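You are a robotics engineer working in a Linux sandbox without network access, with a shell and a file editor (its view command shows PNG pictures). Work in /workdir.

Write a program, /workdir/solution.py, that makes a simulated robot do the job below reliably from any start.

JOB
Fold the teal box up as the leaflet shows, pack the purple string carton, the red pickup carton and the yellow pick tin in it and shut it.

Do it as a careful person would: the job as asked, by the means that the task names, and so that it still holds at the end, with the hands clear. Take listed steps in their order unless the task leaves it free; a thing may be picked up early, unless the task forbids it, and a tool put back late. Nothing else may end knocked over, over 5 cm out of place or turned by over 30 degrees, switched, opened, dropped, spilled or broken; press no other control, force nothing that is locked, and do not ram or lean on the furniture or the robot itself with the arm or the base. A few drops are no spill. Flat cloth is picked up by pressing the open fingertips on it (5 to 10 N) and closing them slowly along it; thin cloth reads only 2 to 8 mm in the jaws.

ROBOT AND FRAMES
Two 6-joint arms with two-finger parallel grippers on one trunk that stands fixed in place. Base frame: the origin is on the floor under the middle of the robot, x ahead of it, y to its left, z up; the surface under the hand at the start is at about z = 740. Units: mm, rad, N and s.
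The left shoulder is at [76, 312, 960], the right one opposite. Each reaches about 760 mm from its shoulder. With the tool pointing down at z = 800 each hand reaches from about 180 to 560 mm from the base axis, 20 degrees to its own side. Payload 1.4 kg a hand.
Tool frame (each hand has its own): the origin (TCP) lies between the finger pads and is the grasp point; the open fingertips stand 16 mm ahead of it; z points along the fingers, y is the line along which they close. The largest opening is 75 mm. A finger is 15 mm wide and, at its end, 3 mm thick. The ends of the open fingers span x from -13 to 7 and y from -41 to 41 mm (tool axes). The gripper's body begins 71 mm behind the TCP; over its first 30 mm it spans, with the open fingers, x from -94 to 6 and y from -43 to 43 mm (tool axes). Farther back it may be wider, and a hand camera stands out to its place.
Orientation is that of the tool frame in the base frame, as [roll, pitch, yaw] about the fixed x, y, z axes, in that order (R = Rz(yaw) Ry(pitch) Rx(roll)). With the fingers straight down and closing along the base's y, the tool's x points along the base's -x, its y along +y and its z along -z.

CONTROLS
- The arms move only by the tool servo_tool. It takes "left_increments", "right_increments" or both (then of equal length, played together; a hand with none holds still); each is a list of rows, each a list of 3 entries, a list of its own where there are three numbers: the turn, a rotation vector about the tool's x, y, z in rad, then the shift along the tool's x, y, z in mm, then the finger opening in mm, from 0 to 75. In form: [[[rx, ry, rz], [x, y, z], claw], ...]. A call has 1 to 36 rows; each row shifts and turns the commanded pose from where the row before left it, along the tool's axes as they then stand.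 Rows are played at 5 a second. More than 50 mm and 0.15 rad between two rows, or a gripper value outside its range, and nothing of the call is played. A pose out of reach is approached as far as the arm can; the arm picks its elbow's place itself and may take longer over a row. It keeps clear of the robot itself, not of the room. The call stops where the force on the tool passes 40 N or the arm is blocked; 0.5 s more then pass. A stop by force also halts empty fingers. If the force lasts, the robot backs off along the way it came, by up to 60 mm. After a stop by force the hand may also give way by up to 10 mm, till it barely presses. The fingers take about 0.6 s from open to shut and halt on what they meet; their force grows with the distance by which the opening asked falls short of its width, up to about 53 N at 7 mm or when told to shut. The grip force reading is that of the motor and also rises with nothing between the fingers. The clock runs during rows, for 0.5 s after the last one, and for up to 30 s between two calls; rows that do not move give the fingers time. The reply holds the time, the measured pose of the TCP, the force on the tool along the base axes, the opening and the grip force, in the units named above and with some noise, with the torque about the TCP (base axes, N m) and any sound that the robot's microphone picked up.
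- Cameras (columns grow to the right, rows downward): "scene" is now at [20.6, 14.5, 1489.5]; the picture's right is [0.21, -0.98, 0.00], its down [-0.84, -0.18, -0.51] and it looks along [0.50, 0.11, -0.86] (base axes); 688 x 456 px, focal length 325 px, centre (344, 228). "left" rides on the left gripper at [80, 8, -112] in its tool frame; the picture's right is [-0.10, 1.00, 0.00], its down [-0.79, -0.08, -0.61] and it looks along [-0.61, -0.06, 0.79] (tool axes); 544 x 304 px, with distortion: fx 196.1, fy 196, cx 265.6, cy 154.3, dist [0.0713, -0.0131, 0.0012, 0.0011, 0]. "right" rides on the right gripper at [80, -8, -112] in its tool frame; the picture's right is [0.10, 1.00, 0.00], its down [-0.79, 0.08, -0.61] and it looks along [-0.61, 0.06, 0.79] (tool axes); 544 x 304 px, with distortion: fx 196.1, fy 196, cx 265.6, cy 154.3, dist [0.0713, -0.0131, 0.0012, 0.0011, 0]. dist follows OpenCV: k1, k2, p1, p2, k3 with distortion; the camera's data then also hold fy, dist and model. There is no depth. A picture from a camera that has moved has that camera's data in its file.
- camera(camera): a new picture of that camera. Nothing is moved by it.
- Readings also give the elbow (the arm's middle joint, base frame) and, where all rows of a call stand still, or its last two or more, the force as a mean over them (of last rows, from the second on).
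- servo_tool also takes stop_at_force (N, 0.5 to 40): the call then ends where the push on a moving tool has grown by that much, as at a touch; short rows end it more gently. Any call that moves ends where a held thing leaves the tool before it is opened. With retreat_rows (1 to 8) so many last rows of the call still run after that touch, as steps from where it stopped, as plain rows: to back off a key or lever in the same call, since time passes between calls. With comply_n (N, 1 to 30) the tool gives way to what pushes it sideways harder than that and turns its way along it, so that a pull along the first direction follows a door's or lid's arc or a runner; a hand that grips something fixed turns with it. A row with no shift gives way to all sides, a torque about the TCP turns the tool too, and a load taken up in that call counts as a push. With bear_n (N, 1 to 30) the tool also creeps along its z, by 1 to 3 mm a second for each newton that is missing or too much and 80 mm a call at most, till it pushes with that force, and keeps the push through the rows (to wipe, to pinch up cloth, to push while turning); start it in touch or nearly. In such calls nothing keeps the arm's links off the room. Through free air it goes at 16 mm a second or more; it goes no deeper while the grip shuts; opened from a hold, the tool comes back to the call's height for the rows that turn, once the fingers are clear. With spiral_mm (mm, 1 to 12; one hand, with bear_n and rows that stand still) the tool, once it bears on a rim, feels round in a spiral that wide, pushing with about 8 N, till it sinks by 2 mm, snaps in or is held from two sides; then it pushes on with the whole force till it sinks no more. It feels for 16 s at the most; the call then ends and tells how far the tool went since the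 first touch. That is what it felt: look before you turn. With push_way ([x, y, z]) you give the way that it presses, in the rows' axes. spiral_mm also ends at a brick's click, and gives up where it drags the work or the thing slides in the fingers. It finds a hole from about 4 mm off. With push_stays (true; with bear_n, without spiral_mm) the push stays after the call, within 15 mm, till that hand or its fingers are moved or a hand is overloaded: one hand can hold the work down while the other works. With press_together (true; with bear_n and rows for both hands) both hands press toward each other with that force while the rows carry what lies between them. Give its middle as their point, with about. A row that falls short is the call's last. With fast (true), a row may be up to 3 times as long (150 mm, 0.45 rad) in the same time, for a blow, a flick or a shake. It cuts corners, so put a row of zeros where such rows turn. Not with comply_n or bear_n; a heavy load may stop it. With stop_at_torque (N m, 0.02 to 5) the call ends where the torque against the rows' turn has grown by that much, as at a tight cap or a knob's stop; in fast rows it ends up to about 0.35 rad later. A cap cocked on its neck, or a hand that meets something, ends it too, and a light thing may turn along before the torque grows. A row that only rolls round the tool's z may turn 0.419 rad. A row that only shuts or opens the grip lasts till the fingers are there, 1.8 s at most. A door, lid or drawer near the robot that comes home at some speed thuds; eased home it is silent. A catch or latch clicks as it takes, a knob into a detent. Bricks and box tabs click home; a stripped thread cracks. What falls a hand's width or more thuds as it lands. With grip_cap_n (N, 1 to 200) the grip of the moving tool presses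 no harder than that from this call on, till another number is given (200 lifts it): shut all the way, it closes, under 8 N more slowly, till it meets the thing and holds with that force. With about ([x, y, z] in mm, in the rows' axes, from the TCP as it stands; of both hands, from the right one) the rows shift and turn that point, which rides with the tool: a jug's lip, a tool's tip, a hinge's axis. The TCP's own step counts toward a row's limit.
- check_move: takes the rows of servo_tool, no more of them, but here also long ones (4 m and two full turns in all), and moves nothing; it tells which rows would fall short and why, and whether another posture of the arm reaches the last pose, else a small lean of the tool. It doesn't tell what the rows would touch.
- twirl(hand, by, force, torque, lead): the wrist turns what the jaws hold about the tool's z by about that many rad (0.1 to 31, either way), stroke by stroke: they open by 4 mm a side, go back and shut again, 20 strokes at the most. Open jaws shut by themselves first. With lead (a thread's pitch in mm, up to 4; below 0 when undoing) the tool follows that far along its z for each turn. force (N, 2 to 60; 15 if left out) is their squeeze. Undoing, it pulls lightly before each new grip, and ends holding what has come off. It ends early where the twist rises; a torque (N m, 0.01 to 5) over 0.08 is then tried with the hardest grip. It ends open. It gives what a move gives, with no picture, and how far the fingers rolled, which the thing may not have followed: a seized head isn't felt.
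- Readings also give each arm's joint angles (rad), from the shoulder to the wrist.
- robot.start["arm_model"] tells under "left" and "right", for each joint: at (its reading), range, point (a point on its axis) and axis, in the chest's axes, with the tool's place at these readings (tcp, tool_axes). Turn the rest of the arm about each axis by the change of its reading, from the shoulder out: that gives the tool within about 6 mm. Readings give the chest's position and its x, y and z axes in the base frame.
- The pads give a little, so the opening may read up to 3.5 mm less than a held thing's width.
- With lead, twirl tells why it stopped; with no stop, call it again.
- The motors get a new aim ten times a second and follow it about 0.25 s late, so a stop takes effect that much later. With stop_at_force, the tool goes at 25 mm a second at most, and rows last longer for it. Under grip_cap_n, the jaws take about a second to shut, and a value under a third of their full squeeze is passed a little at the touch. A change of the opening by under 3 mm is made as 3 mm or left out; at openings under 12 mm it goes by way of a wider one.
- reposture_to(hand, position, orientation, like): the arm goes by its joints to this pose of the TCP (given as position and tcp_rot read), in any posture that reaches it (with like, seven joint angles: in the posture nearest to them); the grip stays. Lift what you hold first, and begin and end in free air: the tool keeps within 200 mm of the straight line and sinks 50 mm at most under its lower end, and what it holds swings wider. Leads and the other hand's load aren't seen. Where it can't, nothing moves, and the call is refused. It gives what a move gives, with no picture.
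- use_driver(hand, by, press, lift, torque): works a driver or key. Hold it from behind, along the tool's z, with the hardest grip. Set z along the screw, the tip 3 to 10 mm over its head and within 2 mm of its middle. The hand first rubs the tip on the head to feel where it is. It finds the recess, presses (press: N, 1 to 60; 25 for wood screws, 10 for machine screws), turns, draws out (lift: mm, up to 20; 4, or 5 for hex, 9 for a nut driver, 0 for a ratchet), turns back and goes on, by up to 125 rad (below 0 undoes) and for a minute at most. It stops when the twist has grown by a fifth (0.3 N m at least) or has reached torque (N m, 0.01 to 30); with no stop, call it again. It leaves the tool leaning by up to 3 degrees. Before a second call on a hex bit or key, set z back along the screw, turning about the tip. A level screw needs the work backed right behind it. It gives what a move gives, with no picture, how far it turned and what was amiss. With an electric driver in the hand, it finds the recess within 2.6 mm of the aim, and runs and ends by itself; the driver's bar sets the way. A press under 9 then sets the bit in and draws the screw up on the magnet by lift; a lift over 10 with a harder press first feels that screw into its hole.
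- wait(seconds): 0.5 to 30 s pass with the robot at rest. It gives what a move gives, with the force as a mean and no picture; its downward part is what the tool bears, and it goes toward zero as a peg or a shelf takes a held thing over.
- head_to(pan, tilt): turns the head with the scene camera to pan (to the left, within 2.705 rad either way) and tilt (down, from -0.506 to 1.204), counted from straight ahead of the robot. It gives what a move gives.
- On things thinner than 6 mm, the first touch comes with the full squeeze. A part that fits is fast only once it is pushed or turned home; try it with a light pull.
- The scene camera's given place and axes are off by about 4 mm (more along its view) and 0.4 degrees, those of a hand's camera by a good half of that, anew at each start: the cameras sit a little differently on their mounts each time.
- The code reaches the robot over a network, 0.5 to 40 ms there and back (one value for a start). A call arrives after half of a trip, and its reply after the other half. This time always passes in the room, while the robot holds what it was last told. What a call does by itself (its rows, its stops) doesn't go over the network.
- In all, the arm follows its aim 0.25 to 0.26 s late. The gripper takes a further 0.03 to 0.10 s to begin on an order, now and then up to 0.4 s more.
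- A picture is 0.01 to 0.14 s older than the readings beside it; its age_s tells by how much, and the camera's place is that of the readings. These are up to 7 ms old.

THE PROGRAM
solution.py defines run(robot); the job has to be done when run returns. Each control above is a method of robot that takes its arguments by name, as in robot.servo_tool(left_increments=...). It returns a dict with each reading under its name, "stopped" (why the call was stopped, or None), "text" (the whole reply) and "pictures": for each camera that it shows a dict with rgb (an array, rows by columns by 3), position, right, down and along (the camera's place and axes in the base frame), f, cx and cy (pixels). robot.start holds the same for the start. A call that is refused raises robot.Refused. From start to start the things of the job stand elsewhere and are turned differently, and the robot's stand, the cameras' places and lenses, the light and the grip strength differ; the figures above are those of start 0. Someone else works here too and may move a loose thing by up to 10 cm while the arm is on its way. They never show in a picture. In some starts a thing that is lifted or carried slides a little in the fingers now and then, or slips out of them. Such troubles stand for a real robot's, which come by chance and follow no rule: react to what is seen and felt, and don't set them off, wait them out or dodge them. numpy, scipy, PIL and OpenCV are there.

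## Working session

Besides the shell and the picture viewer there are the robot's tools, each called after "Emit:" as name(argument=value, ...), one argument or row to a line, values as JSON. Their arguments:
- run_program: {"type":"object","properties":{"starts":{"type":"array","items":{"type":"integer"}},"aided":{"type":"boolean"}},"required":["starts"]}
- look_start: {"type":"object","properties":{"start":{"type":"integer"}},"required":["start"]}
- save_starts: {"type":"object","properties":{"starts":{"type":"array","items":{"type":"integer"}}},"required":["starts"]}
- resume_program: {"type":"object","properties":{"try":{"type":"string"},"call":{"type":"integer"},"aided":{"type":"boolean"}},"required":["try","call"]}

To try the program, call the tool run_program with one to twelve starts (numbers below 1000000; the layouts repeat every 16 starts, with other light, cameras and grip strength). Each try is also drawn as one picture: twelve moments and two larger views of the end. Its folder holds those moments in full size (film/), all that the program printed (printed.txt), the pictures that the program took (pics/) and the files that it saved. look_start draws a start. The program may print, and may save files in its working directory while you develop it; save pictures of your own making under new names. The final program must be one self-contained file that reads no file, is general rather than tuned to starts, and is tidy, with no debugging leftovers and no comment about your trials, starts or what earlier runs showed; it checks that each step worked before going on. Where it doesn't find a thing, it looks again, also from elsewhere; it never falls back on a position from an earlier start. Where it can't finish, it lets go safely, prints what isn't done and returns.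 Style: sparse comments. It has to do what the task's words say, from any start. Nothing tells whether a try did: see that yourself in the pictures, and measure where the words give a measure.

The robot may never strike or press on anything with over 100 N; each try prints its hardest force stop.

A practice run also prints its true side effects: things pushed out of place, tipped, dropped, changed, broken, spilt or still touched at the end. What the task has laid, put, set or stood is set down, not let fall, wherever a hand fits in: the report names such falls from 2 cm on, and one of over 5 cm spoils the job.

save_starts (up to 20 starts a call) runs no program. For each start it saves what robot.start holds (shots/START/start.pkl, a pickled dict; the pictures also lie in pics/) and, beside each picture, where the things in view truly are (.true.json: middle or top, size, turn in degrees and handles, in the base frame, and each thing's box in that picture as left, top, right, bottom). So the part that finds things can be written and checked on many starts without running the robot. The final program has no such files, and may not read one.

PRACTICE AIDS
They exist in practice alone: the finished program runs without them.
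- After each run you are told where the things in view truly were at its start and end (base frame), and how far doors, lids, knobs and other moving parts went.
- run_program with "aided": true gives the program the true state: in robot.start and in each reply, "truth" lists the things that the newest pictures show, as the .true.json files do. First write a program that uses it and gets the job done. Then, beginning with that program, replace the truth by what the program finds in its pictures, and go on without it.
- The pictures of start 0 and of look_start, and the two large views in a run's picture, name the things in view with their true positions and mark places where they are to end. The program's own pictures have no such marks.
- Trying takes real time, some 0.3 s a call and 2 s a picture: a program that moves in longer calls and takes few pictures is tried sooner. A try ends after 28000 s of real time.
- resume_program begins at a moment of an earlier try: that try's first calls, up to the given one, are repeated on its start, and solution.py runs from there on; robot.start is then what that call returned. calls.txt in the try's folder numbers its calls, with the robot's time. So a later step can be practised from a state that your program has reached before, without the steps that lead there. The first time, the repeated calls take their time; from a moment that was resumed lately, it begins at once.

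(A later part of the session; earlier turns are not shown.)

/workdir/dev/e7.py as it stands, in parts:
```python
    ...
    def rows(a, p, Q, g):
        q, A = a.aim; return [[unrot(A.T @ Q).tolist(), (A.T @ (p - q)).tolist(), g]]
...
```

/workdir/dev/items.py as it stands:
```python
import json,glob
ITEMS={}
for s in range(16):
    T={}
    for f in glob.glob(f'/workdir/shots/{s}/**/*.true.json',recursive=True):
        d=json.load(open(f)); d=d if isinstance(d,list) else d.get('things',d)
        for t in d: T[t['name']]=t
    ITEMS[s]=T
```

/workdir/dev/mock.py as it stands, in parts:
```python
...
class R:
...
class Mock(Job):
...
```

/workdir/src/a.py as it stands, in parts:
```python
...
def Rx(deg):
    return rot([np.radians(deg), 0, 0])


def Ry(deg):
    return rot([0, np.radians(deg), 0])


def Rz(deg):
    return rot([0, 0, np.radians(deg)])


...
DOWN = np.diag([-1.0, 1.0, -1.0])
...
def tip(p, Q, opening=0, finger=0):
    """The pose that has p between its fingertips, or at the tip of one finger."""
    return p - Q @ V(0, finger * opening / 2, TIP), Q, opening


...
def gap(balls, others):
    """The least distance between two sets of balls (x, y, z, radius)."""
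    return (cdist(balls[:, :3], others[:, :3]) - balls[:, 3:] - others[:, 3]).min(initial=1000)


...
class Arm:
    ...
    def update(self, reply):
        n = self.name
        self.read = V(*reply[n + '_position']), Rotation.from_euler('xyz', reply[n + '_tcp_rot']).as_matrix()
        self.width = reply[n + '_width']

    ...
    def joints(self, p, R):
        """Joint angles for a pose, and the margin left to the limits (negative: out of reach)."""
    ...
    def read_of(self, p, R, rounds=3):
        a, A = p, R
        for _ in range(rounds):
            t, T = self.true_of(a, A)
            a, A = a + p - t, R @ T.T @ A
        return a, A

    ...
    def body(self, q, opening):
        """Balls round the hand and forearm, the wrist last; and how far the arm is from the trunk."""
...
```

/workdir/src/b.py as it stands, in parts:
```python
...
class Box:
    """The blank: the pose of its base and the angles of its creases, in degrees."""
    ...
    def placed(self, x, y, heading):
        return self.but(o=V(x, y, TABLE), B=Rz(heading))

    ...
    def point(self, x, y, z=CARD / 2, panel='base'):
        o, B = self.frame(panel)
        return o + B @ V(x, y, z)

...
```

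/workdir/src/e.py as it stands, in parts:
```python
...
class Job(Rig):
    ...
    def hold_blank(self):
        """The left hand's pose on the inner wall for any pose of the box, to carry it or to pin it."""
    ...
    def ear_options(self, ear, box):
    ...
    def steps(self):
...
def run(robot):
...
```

```bash
cd /workdir; for r in 073_start0 074_start0 076_start1 076_start6 076_start8 076_start11; do echo == $r; sed -n '/STEP 14/,/STEP 15/p' runs/$r/log.txt | grep -v "left the tool" | cut -c1-170 | head -9 | grep -v -E "spot|choose|STEP|SETBACK"; done; grep -B3 -A1 "leant" runs/076*/log.txt | cut -c1-200 | grep -E "leant|^runs.*[0-9] (begin|bend|let_go|recover|arrange|fold)" | head -24
```

```text
== 073_start0
    493 arrange l [ -0.3 165.3  29.7] err [  8.3 -14.4  26.5] F [ 0.1 -1.4  3.3] w 2.1
  look #9 493s trust 0.76 [ 391.7 -249.    -2.1] roll -0  | T[[ 392. -250.  741.] -2 tilt 0] fs=80 ns=87 ffe=87 nfe=87 fbe=76 nbe=88 wt=9 iw=33
    497 begin r [ 25.1 -41.1  13.5] err [ 3.  -1.1  3.5] F [ 4.2 -0.9 -0.2] w 0.0
    499 fold_front_wall r [ 20.9 -43.    2.7] err [15.4  5.2 25.7] F [-1.2 -0.3 12.4] w 0.0
    502 fold_front_wall l [ -1.1 139.1  10.8] err [ 0.2 10.9 -7.7] F [-1.   3.3  1.1] w 17.1
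    503 fold_front_wall l [ -1.  139.8  11.8] err [1.2 2.5 6.9] F [-1.2  2.1  2.6] w 2.7
== 074_start0
    486 arrange l [ -7.4 172.4  24.4] err [  7.1 -14.5  25.5] F [-0.8  0.5  5.4] w 2.1
    489 begin r [ 19.7 -40.6  11.4] err [-2.2 -0.5  1.4] F [-1.1 -0.7  2.7] w 0.0
    491 fold_front_wall r [ 16.5 -41.8   4.4] err [11.   6.9 27.3] F [-1.3 -0.5 13.6] w 0.0
    494 fold_front_wall l [  2.9 138.4   9.6] err [ 4.  10.  -8.7] F [-2.2  3.4  0.5] w 17.4
    496 fold_front_wall l [  3.  138.6  12.4] err [4.9 1.3 7.1] F [-0.6  2.8  4.2] w 3.0
    499 fold_front_wall l [  1.6 143.2   2.9] err [ 20.9 -20.6  35.3] F [ 0.5  1.9 10.4] w 2.4
== 076_start1
    444 arrange l [-13.7 169.7  12.3] err [  8.3 -14.5  22.3] F [ 1.1  3.2 20.9] w 2.2
    448 begin r [ 24.2 -41.9  14. ] err [ 2.2 -1.7  4.2] F [-2.3  0.4  2.5] w 0.0
    450 fold_front_wall r [ 18.4 -43.9   2.3] err [12.6  5.2 24.8] F [ 0.9 -0.9 11.4] w 0.0
    453 fold_front_wall l [ -9.7 173.7   3.9] err [ -7.1  44.9 -16. ] F [-7.4 20.3 27.2] w 16.4
    454 fold_front_wall l [ -8.1 167.    8.7] err [-5.1 29.8  1.9] F [-2.  13.2 23.7] w 2.2
      ! ['stopped in row 8 (left hand): the force on the tool passed its limit at 46 N (the readings are from after the stop); the commanded pose is now the measured one'
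== 076_start6
    444 arrange l [-12.2 197.2  14.6] err [  5.7 -14.7  20.7] F [1.7 0.3 6.5] w 5.5
  look #50 444s trust 0.79 [ 373.2 -225.8   10.2] roll -0  | T[[ 372. -227.  742.] 10 tilt 0] fs=86 ns=86 ffe=88 nfe=87 fbe=87 nbe=87 wt=9 iw=11
    448 begin r [ 31.9 -47.1   8.7] err [ 9.6 -7.  -1. ] F [-5.9  1.8  2.6] w 0.0
    450 fold_front_wall r [ 30.1 -46.9   2.9] err [23.  -1.3 25. ] F [ 3.4 -1.4 15.1] w 0.0
      ! ['stopped in row 10 (left hand): the force on the tool passed its limit at 40 N (the readings are from after the stop); the commanded pose is now the measured one
    453 fold_front_wall l [ -9.5 181.9   9.8] err [0. 0. 0.] F [ 0.1  1.  -0.1] w 17.6
== 076_start8
    508 arrange l [ -9.2 171.7  16.8] err [  6.4 -15.4  26.8] F [ 2.2  0.7 16.1] w 2.4
    512 begin r [ 14.9 -42.5  22.6] err [-6.6 -2.1 12.6] F [ 0.6 -0.1  1. ] w 0.0
    514 fold_front_wall r [  6.7 -46.7   4.4] err [ 2.1  3.2 27.1] F [-1.3  0.   9.7] w 0.0
      ! ['stopped in row 12 (left hand): the force on the tool passed its limit at 40 N (the readings are from after the stop); the commanded pose is now the measured one
    516 fold_front_wall l [ -7.  176.9   9.5] err [0. 0. 0.] F [0.1 0.7 0.4] w 16.9
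== 076_start11
    481 arrange l [  0.7 173.8  18.6] err [ 20.9 -10.6  26.6] F [ 1.9  2.3 17.6] w 2.4
  look #52 481s trust 0.81 [ 356.6 -258.8   -6.2] roll -0  | T[[ 355. -259.  742.] -6 tilt 0] fs=87 ns=86 ffe=89 nfe=87 fbe=86 nbe=88 wt=6 iw=43
    486 begin r [ 36.5 -47.4  10.5] err [14.2 -6.9  0.6] F [-3.3  0.4  2.4] w 0.0
    488 fold_front_wall r [ 31.5 -50.9   1.7] err [23.5 -1.5 19.3] F [ 1.5  0.6 13.2] w 0.0
      ! ['stopped in row 13 (left hand): the force on the tool passed its limit at 40 N (the readings are from after the stop); the commanded pose is now the measured one
    491 fold_front_wall l [ -8.4 168.3  10.9] err [0. 0. 0.] F [3.7 0.1 1.6] w 17.2
runs/076_start1/log.txt-    330 arrange l [ -9.7 168.9  17.1] err [  7.6 -14.   25.6] F [ 3.9  1.3 11.8] w 2.2
runs/076_start1/log.txt:      ! ['the left forearm leant on something, up to 5 N']
runs/076_start1/log.txt-    337 begin r [119.1 132.9  54.2] err [ 2.3  5.1 13. ] F [ 0.3 -1.1  3.8] w 54.6
runs/076_start1/log.txt:      ! ['right hand out of reach, approached as far as the arm can: row 1 (row 1: the arm would meet the other arm; short by 18.0 mm and 0.0 rad)', 'the left forearm leant on 
runs/076_start1/log.txt-    338 bend r [119.1 133.5  50.7] err [0. 0. 0.] F [4.1 0.1 3.6] w 0.0
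runs/076_start1/log.txt-    348 arrange l [-10.5 169.8  15.5] err [  7.6 -14.1  25.2] F [ 3.2  0.1 15.7] w 2.2
runs/076_start1/log.txt:      ! ['the left forearm leant on something, up to 5 N']
runs/076_start1/log.txt-    355 begin r [115.6 122.4  42. ] err [-0.7 -4.8  0.5] F [-12.   -5.1   1.6] w 54.9
runs/076_start1/log.txt:      ! ['right hand out of reach, approached as far as the arm can: row 1 (row 1: the arm would meet the other arm; short by 8.0 mm and 0.0 rad)', 'the left forearm leant on s
runs/076_start1/log.txt-    355 bend r [ 97.6 123.1  31.5] err [0. 0. 0.] F [ 1.8 -1.2  1.9] w 2.2
runs/076_start1/log.txt-    366 arrange l [-13.9 171.6  12. ] err [  7.2 -13.9  21.6] F [ 3.   0.6 18.6] w 2.2
runs/076_start1/log.txt-    372 begin r [116.7 127.   46.9] err [ 0.1 -0.2  5.6] F [ 0.7 -1.1  0.8] w 55.2
runs/076_start1/log.txt:      ! ['the left forearm leant on something, up to 4 N']
runs/076_start1/log.txt-    374 bend r [ 98.8 126.   46.9] err [ 3.5 -2.3  4.6] F [3.5 0.4 1.5] w 1.9
runs/076_start11/log.txt-    377 arrange l [-10.3 169.7  20. ] err [  8.3 -13.8  25.2] F [ 3.9 -0.3 10.1] w 2.4
runs/076_start11/log.txt:      ! ['the left forearm leant on something, up to 4 N']
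runs/076_start11/log.txt-    384 begin r [119.7 128.4  45.7] err [4.  0.9 4.2] F [9.1 3.1 1.5] w 55.2
runs/076_start11/log.txt:      ! ['right hand out of reach, approached as far as the arm can: row 1 (row 1: the arm would meet the other arm; short by 8.0 mm and 0.0 rad)', 'the left forearm leant on 
runs/076_start11/log.txt-    385 bend r [103.  128.7  44.8] err [0. 0. 0.] F [ 3.1 -1.2  2.9] w 2.0
runs/076_start11/log.txt:      ! ['the left forearm leant on something, up to 5 N']
runs/076_start11/log.txt-    386 let_go r [104.  128.   39.9] err [ 0.6 -0.4 -5.9] F [-1.  -1.3  0.8] w 24.0
runs/076_start11/log.txt-    395 arrange l [-11.3 170.4  18.5] err [  8.4 -14.1  25.3] F [ 2.8  0.6 14.5] w 2.4
runs/076_start11/log.txt:      ! ['the left forearm leant on something, up to 5 N']
runs/076_start11/log.txt-    402 begin r [121.9 126.8  47.6] err [ 5.7 -0.7  5.9] F [-6.6 -4.3  3. ] w 55.2
```

```bash
cd /workdir; sed -n 180,192p runs/076_start3/calls.txt | cut -c1-900; ls runs/076_start3 runs/076_start3/film
```

```text
180 469.3 s servo_tool
181 469.4 s camera
182 469.4 s camera
183 472.5 s servo_tool
184 474.7 s servo_tool
185 476.0 s servo_tool
186 478.2 s servo_tool
187 480.6 s servo_tool
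188 481.8 s servo_tool
189 482.7 s servo_tool
190 485.8 s servo_tool
191 486.9 s servo_tool
192 487.9 s servo_tool
runs/076_start3:
calls.txt
film
film.png
log.txt
pics
printed.txt
shots.pkl
solution.py
steps.pkl

runs/076_start3/film:
00_0s.png
01_45s.png
02_96s.png
03_150s.png
04_190s.png
05_261s.png
06_359s.png
07_419s.png
08_469s.png
09_543s.png
10_614s.png
11_663s.png
```

```bash
cd /workdir; cat > /tmp/ld.py <<'E'
import sys,os,pickle; sys.path.insert(0,'/workdir/dev'); sys.argv=sys.argv[:1]
exec(open('/workdir/dev/mock.py').read().split("if __name__")[0])
def load(run,step):
    s=int(run.split('start')[1])%16; j=Mock(s)
    d,arms=pickle.loads(pickle.load(open(f'/workdir/runs/{run}/steps.pkl','rb'))[step][2]); j.__dict__.update(d); j.box=j.box and Box(*j.box)
    for a,e in zip(j.arms,arms): a.__dict__.update(e)
    return j
E
cat > /tmp/t1.py <<'E'
exec(open('/tmp/ld.py').read())
j=load('076_start3',11); L,R=j.arms
box=j.box.placed(391,-230,0); lp=j.hold_blank()(box)
names=['wr','cam','cam2']+['b1','b2','f1','f2','f3','tip']*2+['fa%d'%i for i in range(5)]+['wrist']
for cost,plan in j.ear_options('far front ear',box):
    out=[]
    for mv in plan[:3]:
      for pose in mv[R][:2]:
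        bl=L.body(L.joints(*L.read_of(*lp[:2]))[0],3)[0]; br=R.body(R.joints(*R.read_of(*pose[:2]))[0],pose[2])[0]
        D=cdist(bl[:,:3],br[:,:3])-bl[:,3:]-br[:,3]; a,b=np.unravel_index(D.argmin(),D.shape)
        out.append('%s-%s %.0f w%.0f'%(names[a],names[b],D.min(),np.linalg.norm(bl[-1]-br[-1])))
    print('%.3f'%cost,out)
print((bl[:,:3]-box.o)[[0,1,15,17,19,20]], (br[:,:3]-box.o)[[0,1,3,15,17,19,20]])
E
python3 /tmp/t1.py
```

```text
0.000 ['wrist-cam 12 w201', 'b1-cam -4 w191', 'b1-cam -15 w179', 'wr-cam -16 w178', 'b2-cam -16 w181']
0.014 ['wrist-cam 30 w223', 'b1-cam 1 w211', 'b1-cam -10 w200', 'b1-cam -8 w200', 'b2-cam 0 w201']
0.028 ['b1-cam 50 w245', 'b1-cam 10 w230', 'b1-cam 0 w220', 'b1-cam 3 w220', 'b2-cam 17 w220']
0.024 ['wrist-cam 13 w203', 'b1-cam -7 w194', 'b1-cam -17 w183', 'b1-cam -16 w182', 'b2-cam -14 w184']
0.038 ['wrist-cam 32 w226', 'b1-cam -1 w213', 'b1-cam -11 w204', 'b1-cam -8 w203', 'b2-cam 2 w204']
0.052 ['b1-cam 49 w248', 'b1-cam 10 w233', 'b1-cam 1 w224', 'b1-cam 4 w224', 'b2-cam 19 w224']
0.048 ['wrist-cam 15 w205', 'b1-cam -9 w196', 'b1-cam -19 w187', 'b1-cam -17 w186', 'b2-cam -12 w188']
0.062 ['wrist-cam 33 w228', 'b1-cam -2 w216', 'b1-cam -11 w207', 'b1-cam -8 w207', 'b2-cam 5 w208']
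0.076 ['b1-cam 49 w250', 'b1-cam 10 w235', 'b1-cam 2 w228', 'b1-cam 5 w228', 'b2-cam 22 w227']
[[  21.6  249.9  140.5]
 [-101.5  243.9  119.6]
 [-162.   408.2  405. ]
 [ -86.4  353.6  320.1]
 [ -10.7  299.1  235.2]
 [  19.4  277.4  171.2]] [[ 114.8   79.1  182.2]
 [  19.7  159.8  174.4]
 [ 146.9   77.3  140.7]
 [-108.7    3.8  374.3]
 [   5.3   41.6  335.8]
 [ 119.3   79.5  297.4]
 [ 116.6   78.6  223.4]]
```

View /workdir/runs/076_start3/film/07_419s.png

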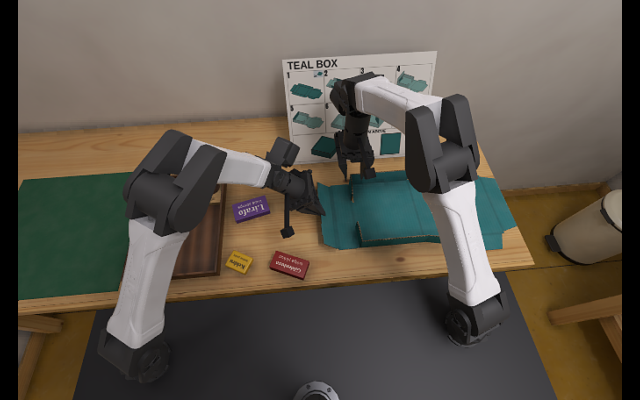

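```bash
cd /workdir; for r in 074_start0 076_start1 076_start6 076_start8 076_start11; do echo == $r; sed -n '/STEP 14/,/STEP 16/p' runs/$r/log.txt | grep -v "left the tool" | awk '/STEP 15/{f=1} {a[NR]=$0} f&&!d{d=1; for(i=NR-9;i<NR;i++) if(i==NR-9||i==NR-7||i==NR-5||i==NR-1) print a[i]} f&&c++<8{print}' | grep -v -E "choose|STEP" | cut -c1-190; done
```

```text
== 074_start0
    530 fold_front_wall l [-5.8 76.5  2.4] err [ 12.1 -15.5  27.9] F [-1.4  4.8  7. ] w 30.0
    534 fold_front_wall l [-4.5 79.9  6. ] err [ 0.4  0.3 -2.7] F [ 0.8 -0.2  0.6] w 23.1
    536 fold_front_wall l [-6.  89.3  6.3] err [-1.1  3.  -2.1] F [ 4.6 -7.3  0.6] w 9.0
  look #69 542s trust 0.87 [ 385.3 -229.4    0.7] roll -0 fw=90 | T[[ 385. -231.  741.] 1 tilt 0] fs=90 ns=90 ffe=90 nfe=90 fbe=84 nbe=87 fw=90 wt=80 iw=100
    548 begin l [-13.3  66.9  56.4] err [-3.3 -0.9 -1.6] F [-1.7  0.3  1.9] w 0.0
      ! ['heard: click, click']
    554 lock_front_wall l [-18.8  65.5  44.1] err [ 28.6 -62.3 114.7] F [-0.4  1.5 20.4] w 0.0
         T[[ 385. -231.  741.] 1 tilt 0] fs=90 ns=90 ffe=90 nfe=90 fbe=84 nbe=87 fw=90 wt=94 iw=85
    559 lock_front_wall l [-14.2  66.5  78.7] err [-4.1 -1.2 -5.6] F [ 0.5 -0.9 -1. ] w 0.0
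         T[[ 385. -230.  741.] 1 tilt 0] fs=90 ns=90 ffe=90 nfe=90 fbe=84 nbe=87 fw=90 wt=94 iw=85
== 076_start1
    564 fold_front_wall l [-10.2  77.3   3.5] err [  7.3 -14.3  30.3] F [-3.   4.1  7.3] w 29.4
    568 fold_front_wall l [-8.1 78.6  5.9] err [-3.1 -1.  -2.9] F [-10.3  15.5  -0.1] w 23.2
    570 fold_front_wall l [-8.1 89.6  6.4] err [-3.1  3.2 -2.2] F [-2.4  3.4  1.4] w 9.0
  look #54 575s trust 0.85 [ 381.5 -247.     0.3] roll -0 fw=87 | T[[ 388. -241.  741.] 1 tilt 0] fs=90 ns=90 ffe=90 nfe=90 fbe=86 nbe=87 fw=90 wt=79 iw=100
    582 begin l [-12.   65.5  57.1] err [-2.1 -2.1 -1. ] F [-0.5 -0.6  0.8] w 0.0
      ! ['heard: click, click']
    587 lock_front_wall l [-14.9  65.3  46.1] err [ 18.8 -44.1  89.4] F [-0.7 -0.1 15.6] w 0.0
    591 lock_front_wall l [-13.2  66.3  77.9] err [-3.1 -1.4 -6.3] F [ 2.9 -1.5 -1.6] w 0.0
  look #55 596s trust 0.86 [ 381.  -246.7    0.4] roll -0 fw=87 | T[[ 388. -240.  742.] 1 tilt 0] fs=90 ns=90 ffe=90 nfe=90 fbe=86 nbe=87 fw=90 wt=88 iw=91
== 076_start6
    537 fold_front_wall l [-5.1 77.9  2. ] err [  8.6 -15.7  24.6] F [-0.5  2.1  6. ] w 30.4
    542 fold_front_wall l [-3.8 81.9  6.8] err [ 1.2  2.2 -2. ] F [ 0.9 -3.6 -0.8] w 22.1
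    545 fold_front_wall l [-5.1 89.4  8.4] err [-0.1  3.2  0.1] F [ 3.3 -6.9  1.3] w 8.8
  look #54 552s trust 0.86 [ 372.1 -229.2   11.1] roll -0 fw=87 | T[[ 371. -230.  741.] 11 tilt 0] fs=89 ns=89 ffe=90 nfe=90 fbe=86 nbe=87 fw=90 wt=78 iw=101
    559 begin l [-11.2  67.3  60.2] err [-1.2 -0.3  2.1] F [ 0.6 -0.1  1.8] w 0.0
      ! ['heard: click, click']
    564 lock_front_wall l [-13.3  69.5  47.4] err [ 17.4 -50.9  85.4] F [-0.   1.3 14.2] w 0.0
    568 lock_front_wall l [-11.9  68.2  81.4] err [-1.8  0.5 -2.8] F [ 1.  -1.5 -1.3] w 0.0
  look #55 573s trust 0.88 [ 372.2 -228.9   11.1] roll -0 fw=87 | T[[ 371. -230.  741.] 11 tilt 0] fs=89 ns=89 ffe=90 nfe=90 fbe=86 nbe=87 fw=90 wt=82 iw=98
== 076_start8
    595 fold_front_wall l [-8.1 82.2  3.8] err [10.9 -9.4 29.3] F [-2.3  4.9  8.3] w 29.5
    598 fold_front_wall l [-5.2 82.   6.5] err [-0.3  2.3 -2.3] F [ 2.3 -2.3  0.2] w 21.6
    601 fold_front_wall l [-4.3 89.7  6.5] err [ 0.7  3.3 -2. ] F [-8.8 10.6  0.6] w 8.8
  look #59 606s trust 0.87 [ 384.5 -236.2   -1.4] roll -0 fw=90 | T[[ 387. -228.  741.] -1 tilt 0] fs=90 ns=90 ffe=90 nfe=90 fbe=86 nbe=86 fw=90 wt=79 iw=100
    612 begin l [-12.8  66.9  55. ] err [-2.8 -0.9 -3.1] F [-2.8  1.6  0.7] w 0.0
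      ! ['heard: click, click']
    617 lock_front_wall l [-15.   65.3  46.4] err [ 19.5 -40.4  84.9] F [-1.7  1.4 16.2] w 0.0
    621 lock_front_wall l [-12.5  65.8  79.2] err [-2.5 -1.8 -5. ] F [ 2.3 -0.6 -1.9] w 0.0
  look #60 627s trust 0.88 [ 384.  -235.9   -1.3] roll -0 fw=89 | T[[ 387. -228.  741.] -1 tilt 0] fs=90 ns=90 ffe=90 nfe=90 fbe=86 nbe=86 fw=90 wt=89 iw=90
== 076_start11
    576 fold_front_wall l [-6.8 80.3  3.9] err [ 12.  -10.8  29.4] F [-2.   3.5  6. ] w 30.0
    580 fold_front_wall l [-5.5 82.9  6.7] err [-0.5  3.2 -2.1] F [ 2.3 -2.5 -0.9] w 20.0
    584 fold_front_wall l [-5.4 90.9  6.7] err [-0.4  4.7 -1.6] F [ 6.1 -7.8  0.1] w 8.8
  look #57 589s trust 0.82 [ 345.5 -258.7   -6.6] roll -0 fw=90 | T[[ 344. -259.  741.] -6 tilt 0] fs=90 ns=90 ffe=90 nfe=90 fbe=85 nbe=88 fw=90 wt=70 iw=108
    595 begin l [-9.1 65.3 60.4] err [ 0.8 -2.3  2.2] F [-0.7  0.1  0.9] w 0.0
    600 lock_front_wall l [-12.3  66.7  49.1] err [ 23.8 -39.5  88.6] F [-2.6  1.6 14.9] w 0.0
    604 lock_front_wall l [-10.8  67.   80.6] err [-0.7 -0.7 -3.6] F [ 2.1 -1.4 -0.7] w 0.0
  look #58 610s trust 0.82 [ 345.4 -258.3   -6.6] roll -0 fw=89 | T[[ 344. -259.  741.] -6 tilt 0] fs=90 ns=90 ffe=90 nfe=90 fbe=85 nbe=88 fw=90 wt=70 iw=108
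  SETBACK Setback('the tabs have not clicked home') ['lock_front_wall', 'require'] T[[ 344. -259.  741.] -6 tilt 0] fs=90 ns=90 ffe=90 nfe=90 fbe=85 nbe=88 fw=90 wt=70 iw=108
  RECOVER
```

```bash
cd /workdir; sed -n '/STEP 0/,/STEP 1 /p;/STEP 2 /,$p' runs/076_start5/log.txt | cut -c1-190 | grep -v -E "begin r|lay_out r" | head -50; grep "  table" runs/076*/log.txt | cut -c1-100
```

```text
STEP 0 find the box | call 0 clock 0.0 real 0
  table 251 [630.4 -19.3] [ 391.4 -226.3   -0.1] {'pur': array([424.2, 123.4,  -5.5]), 'red': array([362.7,  26.9,   8.8]), 'yel': array([598.3,  85.1, 113.9])} T[[ 392. -227.  741.] 0 tilt 
STEP 1 calibrate the right arm | call 4 clock 9.3 real 11
STEP 2 lay the blank out | call 18 clock 35.5 real 50
  choose plan_nudge worth 0.20 room 0.20
  nudge [ 391.6 -226.3   -0.1] -> [ 398.8 -260.3   -7.6] goal [ 375.4 -271.3   -0. ]
  look #8 53s trust 0.92 [ 393.7 -259.4   -7.2] roll -0  | T[[ 394. -260.  741.] -7 tilt 0] 
  choose plan_nudge worth -0.01 room 0.00
  nudge [ 393.7 -259.4   -7.2] -> [ 387.7 -274.9   -3.6] goal [ 375.4 -274.4   -0. ]
      ! ["right hand out of reach, approached as far as the arm can: row 1 (row 1: the arm would meet the robot's body; short by 4.0 mm and 0.0 rad)"]
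  SETBACK Setback('a pose was out of reach') ['lay_out', 'go', 'go', 'play'] T[[ 394. -274.  742.] -4 tilt 0] 
  RECOVER
    66 let_go r [-133.8  128.1    4.7] err [-1.6 -0.2  0.1] F [2.2 4.7 1.9] w 21.7
    67 let_go r [-158.3   99.5   51.5] err [-20.9 -22.2  -6.7] F [-0.2  0.8 -2.9] w 22.0
  look #9 71s trust 0.91 [ 387.8 -290.4   -0.6] roll -0  | T[[ 388. -291.  742.] 0 tilt 0] 
  choose plan_nudge worth 0.20 room 0.20
  nudge [ 387.8 -290.4   -0.6] -> [ 378.2 -290.4    1.7] goal [ 375.4 -290.4   -0. ]
  look #10 94s trust 0.90 [ 383.7 -291.7    0.5] roll -0  | T[[ 384. -292.  742.] 1 tilt 0] 
  choose plan_nudge worth 0.18 room 0.20
  nudge [ 383.7 -291.7    0.5] -> [ 380.9 -291.7   -1.3] goal [ 375.4 -291.7   -0. ]
  look #11 110s trust 0.91 [ 383.1 -289.4    0.8] roll -0  | T[[ 384. -290.  742.] 1 tilt 0] 
  choose plan_nudge worth 0.18 room 0.20
  nudge [ 383.1 -289.4    0.8] -> [ 380.1 -289.4   -1.1] goal [ 375.4 -289.4   -0. ]
  look #12 126s trust 0.91 [ 382.8 -285.4    1.8] roll -0  | T[[ 383. -286.  742.] 2 tilt 0] 
  choose plan_nudge worth 0.18 room 0.20
  nudge [ 382.8 -285.4    1.8] -> [ 378.8 -285.5   -0.8] goal [ 375.4 -285.4   -0. ]
  look #13 142s trust 0.91 [ 381.5 -283.5    1.5] roll -0  | T[[ 382. -284.  742.] 2 tilt 0] 
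STEP 3 calibrate the right arm | call 73 clock 142.4 real 192
  look #17 162s trust 0.91 [ 381.6 -283.5    1.5] roll -0  | T[[ 382. -284.  742.] 2 tilt 0] 
STEP 4 calibrate the left arm | call 81 clock 162.4 real 215
  look #26 215s trust 0.90 [ 381.6 -283.5    1.5] roll -0  | T[[ 382. -284.  742.] 2 tilt 0] 
STEP 5 take hold of the blank | call 101 clock 215.0 real 293
  choose take_hold worth 0.16 room 0.20
    228 begin l [-11.3 203.8 137.4] err [-1.4  2.5  3.2] F [-0.7  0.3  1.1] w 75.0
    231 take_hold r [-170.5  -54.6   10.9] err [-23.5 -24.8  17. ] F [ 1.4  0.2 -0.4] w 0.0
    232 take_hold r [-170.3  -54.4    9.3] err [-23.4 -24.6  18.4] F [0.2 0.2 1.4] w 0.0
    233 take_hold r [-172.   -55.1    5.5] err [-24.9 -25.3  17.7] F [-1.3  0.8  0.9] w 0.0
    235 take_hold r [-171.   -55.3    3. ] err [-24.  -25.5  18.2] F [0.3 0.5 2.1] w 0.0
    236 take_hold r [-170.5  -55.8   -0.7] err [-23.5 -26.   17.5] F [-0.3  1.2  0.3] w 0.0
  SETBACK Setback('the blank does not tip') ['take_hold', 'require'] T[[ 382. -284.  742.] 2 tilt 0] 
  RECOVER
    238 let_go r [-196.3  -81.4   19.9] err [-23.7 -24.5  20.1] F [ 1.5  0.4 -0.8] w 21.8
    238 let_go r [-181.1  -74.5   71.9] err [-21.  -22.1  18.6] F [ 2.8  1.7 -3.5] w 21.8
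    245 let_go l [-12.5 204.7 138.2] err [-1.3  1.  -0.1] F [ 2.8 -2.   0. ] w 75.0
    246 let_go l [-12.4 240.4 180.6] err [-0.9  1.4  0.1] F [ 0.1 -1.8 -1.3] w 75.0
  look #31 250s trust 0.91 [ 381.6 -283.4    1.5] roll -0  | T[[ 382. -284.  742.] 2 tilt 0] 
  choose take_hold worth 0.16 room 0.20
    263 begin l [-11.1 203.2 134.8] err [-1.2  1.9  0.6] F [-2.5  2.1  0.2] w 74.8
    266 take_hold r [-169.4  -53.4   11.7] err [-22.4 -23.5  17.8] F [0.3 0.8 0.6] w 0.0
    267 take_hold r [-170.8  -53.3    7.9] err [-23.7 -23.4  17. ] F [-1.   0.3  1.3] w 0.0
runs/076_start1/log.txt:  table 293 [676.   68.3] [ 417.6 -130.7    2.8] {'pur': array([477.4, 178.9
runs/076_start11/log.txt:  table 251 [630.  -83.3] [ 462.9 -274.3   -2.5] {'pur': array([481.9,  64.
runs/076_start3/log.txt:  table 202 [586.   33.9] [ 361.5 -181.1   -6.3] {'pur': array([431.2, 150.8
runs/076_start5/log.txt:  table 251 [630.4 -19.3] [ 391.4 -226.3   -0.1] {'pur': array([424.2, 123.4
runs/076_start6/log.txt:  table 201 [588.  127.2] [ 343.5 -215.8    7.7] {'pur': array([590.6, 100.9
runs/076_start8/log.txt:  table 347 [738.   61.4] [ 487.5 -201.6   15.3] {'pur': array([514.2, 111.9
```

```bash
cd /workdir; sed -n '/STEP 19/,$p' runs/076_start6/log.txt | cut -c1-200 | head -24; echo; sed -n '/STEP 25/,$p' runs/076_start8/log.txt | cut -c1-200
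```

```text
STEP 19 fold the near wing in | call 264 clock 671.2 real 1192
  spot [ 430. -135.  -55.] -> [ 430. -105.  -55.] 2.1s
    682 arrange l [-19.4  83.7  19.8] err [ 5.4 -4.4  8.8] F [4.1 0.3 3.3] w 8.6
  look #63 682s trust 0.78 [ 429.1 -114.2  -54.8] roll -0  | T[[ 428. -116.  742.] -55 tilt 0] fs=89 ns=89 ffe=90 nfe=90 fbe=87 nbe=87 fw=90 wt=82 iw=99 bw=38 lid=14 fwg=91
  choose arrange worth -0.02 room -0.02
      ! ["right hand out of reach, approached as far as the arm can: row 35 (row 35: the arm would meet the robot's body; short by 8.0 mm and 0.07 rad)"]
  SETBACK Setback('a pose was out of reach') ['fold_wing', 'bend', 'begin', 'travel', 'go', 'go', 'play'] T[[ 429. -115.  742.] -55 tilt 0] fs=89 ns=89 ffe=90 nfe=90 fbe=87 nbe=87 fw=90 wt=82 iw=99 bw
  RECOVER
    691 let_go r [-140.8 -237.5  174.7] err [ 0.8  0.1 -0.8] F [-1.3 -0.2 -0.2] w 74.8
    692 let_go r [-152.9 -268.4  217.9] err [ 3.4  0.9 -0.3] F [ 0.8 -1.6 -3.9] w 74.8
      ! ["right hand out of reach, approached as far as the arm can: row 1 (row 1: the arm would meet the robot's body; short by 10.0 mm and 0.087 rad)"]
  RECOVER
    695 let_go r [-153.8 -268.9  218. ] err [ 0.   0.1 -1. ] F [1.1 0.4 0. ] w 22.0
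      ! ["right hand out of reach, approached as far as the arm can: row 1 (row 1: the arm would meet the robot's body; short by 16.0 mm and 0.0 rad)"]
    695 let_go r [-153.8 -268.9  218. ] err [0. 0. 0.] F [ 0.9 -0.1 -0.8] w 22.0
  RECOVER
    696 let_go r [-153.8 -269.1  218.2] err [ 0.  -0.3 -0.9] F [ 0.2  1.2 -1.3] w 43.9
    697 let_go r [-158.  -278.6  251.8] err [-0.1 -1.1  1.1] F [ 1.3  1.4 -1.7] w 43.9
      ! ["right hand out of reach, approached as far as the arm can: row 1 (row 1: the arm would meet the robot's body; short by 7.0 mm and 0.052 rad)"]
GAVE UP a pose was out of reach

STEP 25 shut the lid | call 383 clock 920.5 real 1641
    927 begin l [-24.2  85.6  33.9] err [ 0.8 -2.6  3.9] F [0.  0.2 0.9] w 34.1
    929 hold_wall l [-24.   86.4  33.1] err [ 0.9 -1.8  3.1] F [-1.   1.2  0.4] w 8.8
  spot [ 425. -130.   -3.] -> [ 425. -130.   -3.] 0.1s
    931 arrange l [-25.   87.6  32.7] err [ 0.  -0.4  8.7] F [-1.9  2.9  3. ] w 8.8
  look #94 931s trust 0.76 [ 423.8 -131.8   -3.4] roll -0  | T[[ 426. -123.  741.] -3 tilt 0] fs=90 ns=90 ffe=90 nfe=90 fbe=86 nbe=86 fw=90 wt=88 iw=93 bw=12 lid=11 flap=68 fwg=91 nwg=90
  choose arrange worth 0.20 room 0.20
    937 begin r [ -20.9 -274.2   49.1] err [-0.8 -0.1 -2.5] F [ 0.6 -6.3 -2.2] w 0.0
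    940 shut r [-17.4 -64.3 188.6] err [ 2.5 -3.1 -1.3] F [-1.  -1.  -1.4] w 0.0
    942 shut l [-24.9  88.8  31.9] err [0.1 0.5 1.8] F [1.  0.1 0.4] w 29.7
    943 shut l [-25.9 157.2  82. ] err [-0.9 -3.  -3. ] F [ 1.9 -1.4 -0.9] w 0.0
    945 shut r [-14.5  13.7 120.8] err [5.2 2.1 6.9] F [-1.3 -0.8  1.5] w 0.0
    949 begin l [  8.5  81.6 115.4] err [-1.5  0.7  6.4] F [-2.2  1.7  1.5] w 0.0
    952 shut r [ 11.2 -95.5  41.9] err [ 1.  -1.5  3.8] F [ 0.8 -0.2  1.1] w 0.0
    956 shut l [ 7.4 73.6 66.1] err [ 3.  -0.5  5. ] F [-0.6 -0.8  1.2] w 0.0
    956 shut r [ 10.9 -94.1  41.7] err [ 2.6 -5.5  1.1] F [ 0.4 -2.4  1.4] w 0.0
    959 shut r [-19.2  22.  101.4] err [ 1.1 -5.9 27.1] F [-5.5 -9.9 13.8] w 0.0
    961 shut l [ -0.6 121.4  83.9] err [ 2.   4.  -9.2] F [ 3.1 -0.1 -1.3] w 0.0
    962 press_lid r [-17.9  36.2  72.6] err [ 2.2  6.6 15. ] F [ 0.1 -1.8  4.6] w 0.0
    964 press_lid r [-17.8  35.   69.8] err [ 5.4  8.9 18.8] F [-0.8 -0.6  5.7] w 0.0
    965 press_lid r [-17.8  33.   65.2] err [ 8.8 10.7 20.8] F [ 0.1 -0.8  5.7] w 0.0
    966 press_lid r [-18.  33.  64.] err [12.1 14.2 26.1] F [-0.1 -1.8  7.5] w 0.0
    967 press_lid r [-17.4  32.   62.2] err [16.3 16.9 30.6] F [-0.4 -0.   8.2] w 0.0
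    968 press_lid r [-17.9  31.3  59.4] err [19.6 20.  33.9] F [-0.1  0.8  8.4] w 0.0
    969 press_lid r [-18.3  27.3  52.6] err [23.1 20.3 33.2] F [0.8 1.2 8. ] w 0.0
    971 press_lid r [-22.   28.  105.9] err [-1.9 -0.7 -1.7] F [-1.6  0.1 -2.2] w 0.0
  look #95 978s trust 0.71 [ 423.1 -112.3   -5.9] roll -0 bw=92 lid=86 | T[[ 425. -106.  741.] -6 tilt 0] fs=90 ns=90 ffe=90 nfe=90 fbe=88 nbe=87 fw=90 wt=87 iw=92 bw=49 lid=54 flap=-8 fwg=90 nwg=90
END 26 | call 411 clock 978.3 T[[ 425. -106.  741.] -6 tilt 0] fs=90 ns=90 ffe=90 nfe=90 fbe=88 nbe=87 fw=90 wt=87 iw=92 bw=49 lid=54 flap=-8 fwg=90 nwg=90
```

```bash
cd /workdir; sed -n '/STEP 25/,$p' runs/075_start0/log.txt | cut -c1-200; echo; sed -n '/STEP 24/,$p' runs/076_start1/log.txt | cut -c1-200 | head -16;  sed -n '/STEP 22/,/STEP 23/p' runs/076_start8/log.txt | cut -c1-170 | head -18
```

```text
STEP 25 shut the lid | call 80 clock 828.3 real 384
    835 begin l [-26.2  86.3  30.4] err [-1.2 -1.8  0.4] F [-0.   0.4  0.8] w 33.9
    837 hold_wall l [-26.4  87.5  29.3] err [-1.5 -0.6 -0.7] F [ 0.  -0.4  0.1] w 8.7
  spot [ 425. -130.   -3.] -> [ 425. -130.   -3.] 0.1s
    839 arrange l [-25.7  85.7  28.9] err [-0.6 -2.3  5. ] F [-1.6  2.1  3. ] w 8.7
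  look #25 839s trust 0.75 [ 423.9 -133.1   -4.2] roll -0  | T[[ 424. -134.  741.] -4 tilt 0] fs=90 ns=90 ffe=90 nfe=90 fbe=84 nbe=87 fw=90 wt=91 iw=90 bw=11 lid=13 flap=68 fwg=91 nwg=91
  choose arrange worth 0.20 room 0.20
    845 begin r [ -19.7 -272.1   48.9] err [ 0.3  0.7 -6.2] F [-0.2 -3.  -1.7] w 0.0
    848 shut r [-19.  -56.5 184.8] err [ 0.8 -1.3 -3.6] F [ 2.2 -1.9  0.2] w 0.0
    850 shut l [-26.5  87.6  31.2] err [-1.5 -0.6  1.2] F [-1.3  2.5  1.5] w 29.7
    851 shut l [-27.5 160.   78.6] err [-2.5 -0.2 -6.4] F [ 1.4 -2.3 -0.2] w 0.0
    853 shut r [-16.5  15.  117.7] err [3.  3.6 3.7] F [-2.9 -0.8  2.1] w 0.0
    857 begin l [  8.1  81.  111.9] err [-1.9 -0.   2.7] F [-0.9  0.7  2.3] w 0.0
    860 shut r [ 12.4 -94.6  39.5] err [ 2.2 -0.5  1.3] F [-0.5 -0.4  1.4] w 0.0
    864 shut l [ 6.9 75.2 63. ] err [2.6 1.2 2.2] F [0.9 1.8 1.7] w 0.0
    864 shut r [ 12.5 -94.   39.2] err [ 4.1 -5.2 -1.4] F [-0.5 -2.   0.1] w 0.0
    867 shut r [-17.5  26.7  79.5] err [ 2.1 -0.6  5. ] F [-0.9 -1.5  4.2] w 0.0
    869 shut l [ -4.4 115.3  87.6] err [-1.7 -1.5 -5.9] F [ 1.4 -0.8  0.1] w 0.0
    870 press_lid r [-16.9  30.   58.9] err [2.7 1.3 1.1] F [-0.1 -1.1  2.4] w 0.0
    872 press_lid r [-17.4  29.3  55. ] err [5.6 4.1 4. ] F [ 0.2 -0.8  1.6] w 0.0
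    873 press_lid r [-20.   29.5 101.9] err [-0.1  0.9 -5.7] F [-0.   0.1 -2.2] w 0.0
  look #26 880s trust 0.83 [ 424.6 -135.1   -4.4] roll -0 bw=89 lid=90 | T[[ 424. -136.  741.] -4 tilt 0] fs=90 ns=90 ffe=90 nfe=90 fbe=90 nbe=90 fw=90 wt=90 iw=90 bw=88 lid=94 flap=86 fwg=90 nwg=90
END 26 | call 103 clock 880.1 T[[ 424. -136.  741.] -4 tilt 0] fs=90 ns=90 ffe=90 nfe=90 fbe=90 nbe=90 fw=90 wt=90 iw=90 bw=88 lid=94 flap=86 fwg=90 nwg=90

STEP 24 pack the yellow pick tin | call 337 clock 833.3 real 1518
  look #80 833s trust 0.69 [ 407.6 -127.6  -19.8] roll -0  | T[[ 414. -120.  741.] -20 tilt 0] fs=90 ns=90 ffe=90 nfe=90 fbe=87 nbe=87 fw=90 wt=87 iw=92 bw=11 lid=12 flap=68 fwg=91 nwg=90
  choose pack worth 0.17 room 0.20
  choose pack worth 0.18 room 0.18
    842 begin l [131.6 332.3   6.6] err [-1.6 -2.1 -0.4] F [-2.4 -0.1  0.3] w 68.2
    848 pack l [132.4 333.3   5.8] err [-0.7 -1.3 -1.2] F [-3.9 -0.8  2.1] w 0.0
  SETBACK Setback('the yellow pick tin is not in the jaws') ['pack', 'require'] T[[ 414. -120.  741.] -20 tilt 0] fs=90 ns=90 ffe=90 nfe=90 fbe=87 nbe=87 fw=90 wt=87 iw=92 bw=11 lid=12 flap=68 fwg=91 
  RECOVER
    849 let_go l [131.9 332.4   3.8] err [-0.5 -0.9 -3. ] F [3.1 0.5 0.1] w 22.0
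    850 let_go l [101.7 323.   48.2] err [-4.5 -1.4 -6.5] F [14.4  0.3 -2.2] w 22.0
  look #83 854s trust 0.71 [ 407.6 -127.8  -19.8] roll -0  | T[[ 414. -120.  741.] -20 tilt 0] fs=90 ns=90 ffe=90 nfe=90 fbe=87 nbe=87 fw=90 wt=87 iw=92 bw=11 lid=12 flap=68 fwg=91 nwg=90
  look #84 854s trust 0.70 [ 407.5 -127.6  -19.8] roll -0  | T[[ 414. -120.  741.] -20 tilt 0] fs=90 ns=90 ffe=90 nfe=90 fbe=87 nbe=87 fw=90 wt=87 iw=92 bw=11 lid=12 flap=68 fwg=91 nwg=90
  choose pack worth -0.34 room -0.27
  choose pack worth -0.31 room -0.26
    862 begin l [177.6 305.8  65.8] err [ 0.1 -2.6 -1.6] F [-16.8   0.9   0.1] w 68.2
  SETBACK Setback('a pose is out of reach of the left arm') ['pack', 'begin', 'go', 'go'] T[[ 414. -120.  741.] -20 tilt 0] fs=90 ns=90 ffe=90 nfe=90 fbe=87 nbe=87 fw=90 wt=87 iw=92 bw=11 lid=12 flap=
STEP 22 pack the purple string carton | call 325 clock 802.5 real 1493
  look #75 807s trust 0.82 [ 431.2 -119.4  -23.3] roll -0  | T[[ 434. -111.  741.] -23 tilt 0] fs=90 ns=90 ffe=90 nfe=90 fbe=87 nbe=86 fw=90 wt=88 iw=91 bw=12 lid=11 flap
  choose pack worth 0.19 room 0.20
  choose pack worth 0.19 room 0.20
    820 begin l [-15.5 245.5   6.6] err [-0.4 -0.3 -0.4] F [ 0.2 -0.4  0.7] w 74.8
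    823 pack l [-15.3 245.3   6.4] err [-0.3 -0.4 -0.6] F [-1.2 -0.2  0.6] w 53.7
      ! ['stopped in row 6 (left hand): the held thing left the tool; ']
    828 pack l [  0.4 -50.   82.3] err [0.4 1.2 4.2] F [ 9.1 -5.5  0.2] w 0.0
  SETBACK Setback('the purple string carton has slipped out') ['pack', 'require'] T[[ 434. -111.  741.] -23 tilt 0] fs=90 ns=90 ffe=90 nfe=90 fbe=87 nbe=86 fw=90 wt=88 iw
  RECOVER
    829 let_go l [  0.4 -48.7  81.5] err [-0.   1.3 -1.9] F [-0.7  0.1 -1.4] w 22.0
    830 let_go l [-26.1 -48.7 129.7] err [ 1.4  0.8 -1. ] F [ 6.6 -3.8 -0.1] w 22.0
  look #78 835s trust 0.82 [ 431.3 -119.2  -23.3] roll -0  | T[[ 434. -111.  741.] -23 tilt 0] fs=90 ns=90 ffe=90 nfe=90 fbe=87 nbe=86 fw=90 wt=88 iw=91 bw=12 lid=11 flap
  look #79 835s trust 0.81 [ 431.3 -119.2  -23.3] roll -0  | T[[ 434. -111.  741.] -23 tilt 0] fs=90 ns=90 ffe=90 nfe=90 fbe=87 nbe=86 fw=90 wt=88 iw=91 bw=12 lid=11 flap
  choose pack worth 0.19 room 0.20
  choose pack worth 0.19 room 0.20
    848 begin l [-37.8 241.5  11.7] err [ 1.4 -0.1  4.8] F [-1.5  0.2  0.7] w 75.0
    851 pack l [-38.1 241.4  10.6] err [ 1.  -0.1  3.7] F [-2.6 -0.8  1.2] w 53.7
```

```bash
cd /workdir
cat > /tmp/t1.py <<'E'
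exec(open('/tmp/ld.py').read())
j=load('076_start3',11); L,R=j.arms
names=['wr','cam','cam2']+['b1','b2','f1','f2','f3','tip']*2+['fa%d'%i for i in range(5)]+['wrist']
for place in ((391,-230,0),(391,-230,-20),(391,-230,15)):
 box=j.box.placed(*place)
 for el,yaw,ry in ((50,0,0),(35,0,0),(28,0,0),(35,20,0),(35,0,-20),(40,0,-20)):
  lp=tip(box.point(-10,175,18),box.B@Rz(yaw)@Rx(el-90)@DOWN@Ry(-ry)); out=[]
  ql,ml=L.joints(*L.read_of(*lp[:2])); bl=L.body(ql,3)[0]
  for cost,plan in list(j.ear_options('far front ear',box))[:3]:
    m=[]
    for mv in plan[:3]:
      for pose in mv[R][:3]:
        br=R.body(R.joints(*R.read_of(*pose[:2]))[0],pose[2])[0]
        m.append((gap(bl,br),np.linalg.norm(bl[-1]-br[-1])))
    out.append(np.min(m,0).round())
  print(place,el,yaw,ry,'margin %.2f'%ml,'low %.0f'%((bl[:,2]-bl[:,3])[[0,1,2,3,4,9,10]].min()-740),*out)
E
python3 /tmp/t1.py
```

```text
(391, -230, 0) 50 0 0 margin 1.00 low 61 [-12. 181.] [ -3. 202.] [  8. 222.]
(391, -230, 0) 35 0 0 margin 0.78 low 38 [ -1. 223.] [ 13. 243.] [ 28. 261.]
(391, -230, 0) 28 0 0 margin 0.69 low 26 [  9. 242.] [ 24. 261.] [ 40. 278.]
(391, -230, 0) 35 20 0 margin 0.75 low 40 [ 10. 250.] [ 28. 271.] [ 46. 290.]
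(391, -230, 0) 35 0 -20 margin 0.56 low 19 [ -5. 200.] [ 17. 218.] [ 30. 234.]
(391, -230, 0) 40 0 -20 margin 0.64 low 25 [-15. 187.] [  5. 205.] [ 23. 221.]
(391, -230, -20) 50 0 0 margin 0.25 low 59 [-14. 177.] [ -0. 198.] [  9. 217.]
(391, -230, -20) 35 0 0 margin 0.32 low 35 [  2. 219.] [ 15. 238.] [ 30. 256.]
(391, -230, -20) 28 0 0 margin 0.33 low 23 [ 12. 238.] [ 26. 257.] [ 41. 274.]
(391, -230, -20) 35 20 0 margin 0.75 low 38 [ 11. 245.] [ 28. 265.] [ 44. 284.]
(391, -230, -20) 35 0 -20 margin -0.72 low 20 [  8. 223.] [ 20. 242.] [ 33. 259.]
(391, -230, -20) 40 0 -20 margin -0.70 low 25 [  3. 211.] [ 17. 230.] [ 29. 248.]
(391, -230, 15) 50 0 0 margin 0.91 low 63 [-13. 186.] [ -4. 207.] [  7. 226.]
(391, -230, 15) 35 0 0 margin 0.69 low 40 [ -2. 227.] [ 13. 247.] [ 28. 265.]
(391, -230, 15) 28 0 0 margin 0.43 low 29 [  8. 246.] [ 24. 265.] [ 40. 283.]
(391, -230, 15) 35 20 0 margin 0.45 low 42 [ 12. 255.] [ 30. 275.] [ 48. 294.]
(391, -230, 15) 35 0 -20 margin 0.69 low 22 [  8. 202.] [ 24. 220.] [ 38. 237.]
(391, -230, 15) 40 0 -20 margin 0.74 low 27 [ -4. 189.] [ 13. 208.] [ 31. 224.]
```

```bash
cd /workdir; cat > /tmp/t1.py <<'E'
exec(open('/tmp/ld.py').read())
names=['wr','cam','cam2']+['b1','b2','f1','f2','f3','tip']*2+['fa%d'%i for i in range(5)]+['wrist']
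class M(Mock):
    def play(self,rows,options):
        n=max(map(len,rows.values()))
        for k in range(n):
            B=[]
            for arm in self.arms:
                p=rows[arm][min(k,len(rows[arm])-1)] if arm in rows else (*arm.aim,arm.grip)
                B.append(arm.body(arm.joints(*p[:2])[0],p[2])[0])
            D=cdist(B[0][:,:3],B[1][:,:3])-B[0][:,3:]-B[1][:,3]; a,b=np.unravel_index(D.argmin(),D.shape)
            self.best=min(self.best,(D.min().round(),names[a],names[b])); self.w=min(self.w,np.linalg.norm(B[0][-1]-B[1][-1]).round())
        return super().play(rows,options)
j=M(0)
for k,(what,step) in enumerate(j.steps()):
    j.best=(999,);j.w=999; step()
    if j.best[0]<60: print(k,what,j.best,j.w)
E
python3 /tmp/t1.py
```

```text
10 fold the near front ear in (np.float64(50.0), 'b2', 'b1') 204.0
14 fold the front wall (np.float64(53.0), 'f2', 'b2') 195.0
17 raise the back wall (np.float64(58.0), 'b1', 'tip') 252.0
25 shut the lid (np.float64(47.0), 'tip', 'tip') 269.0
```

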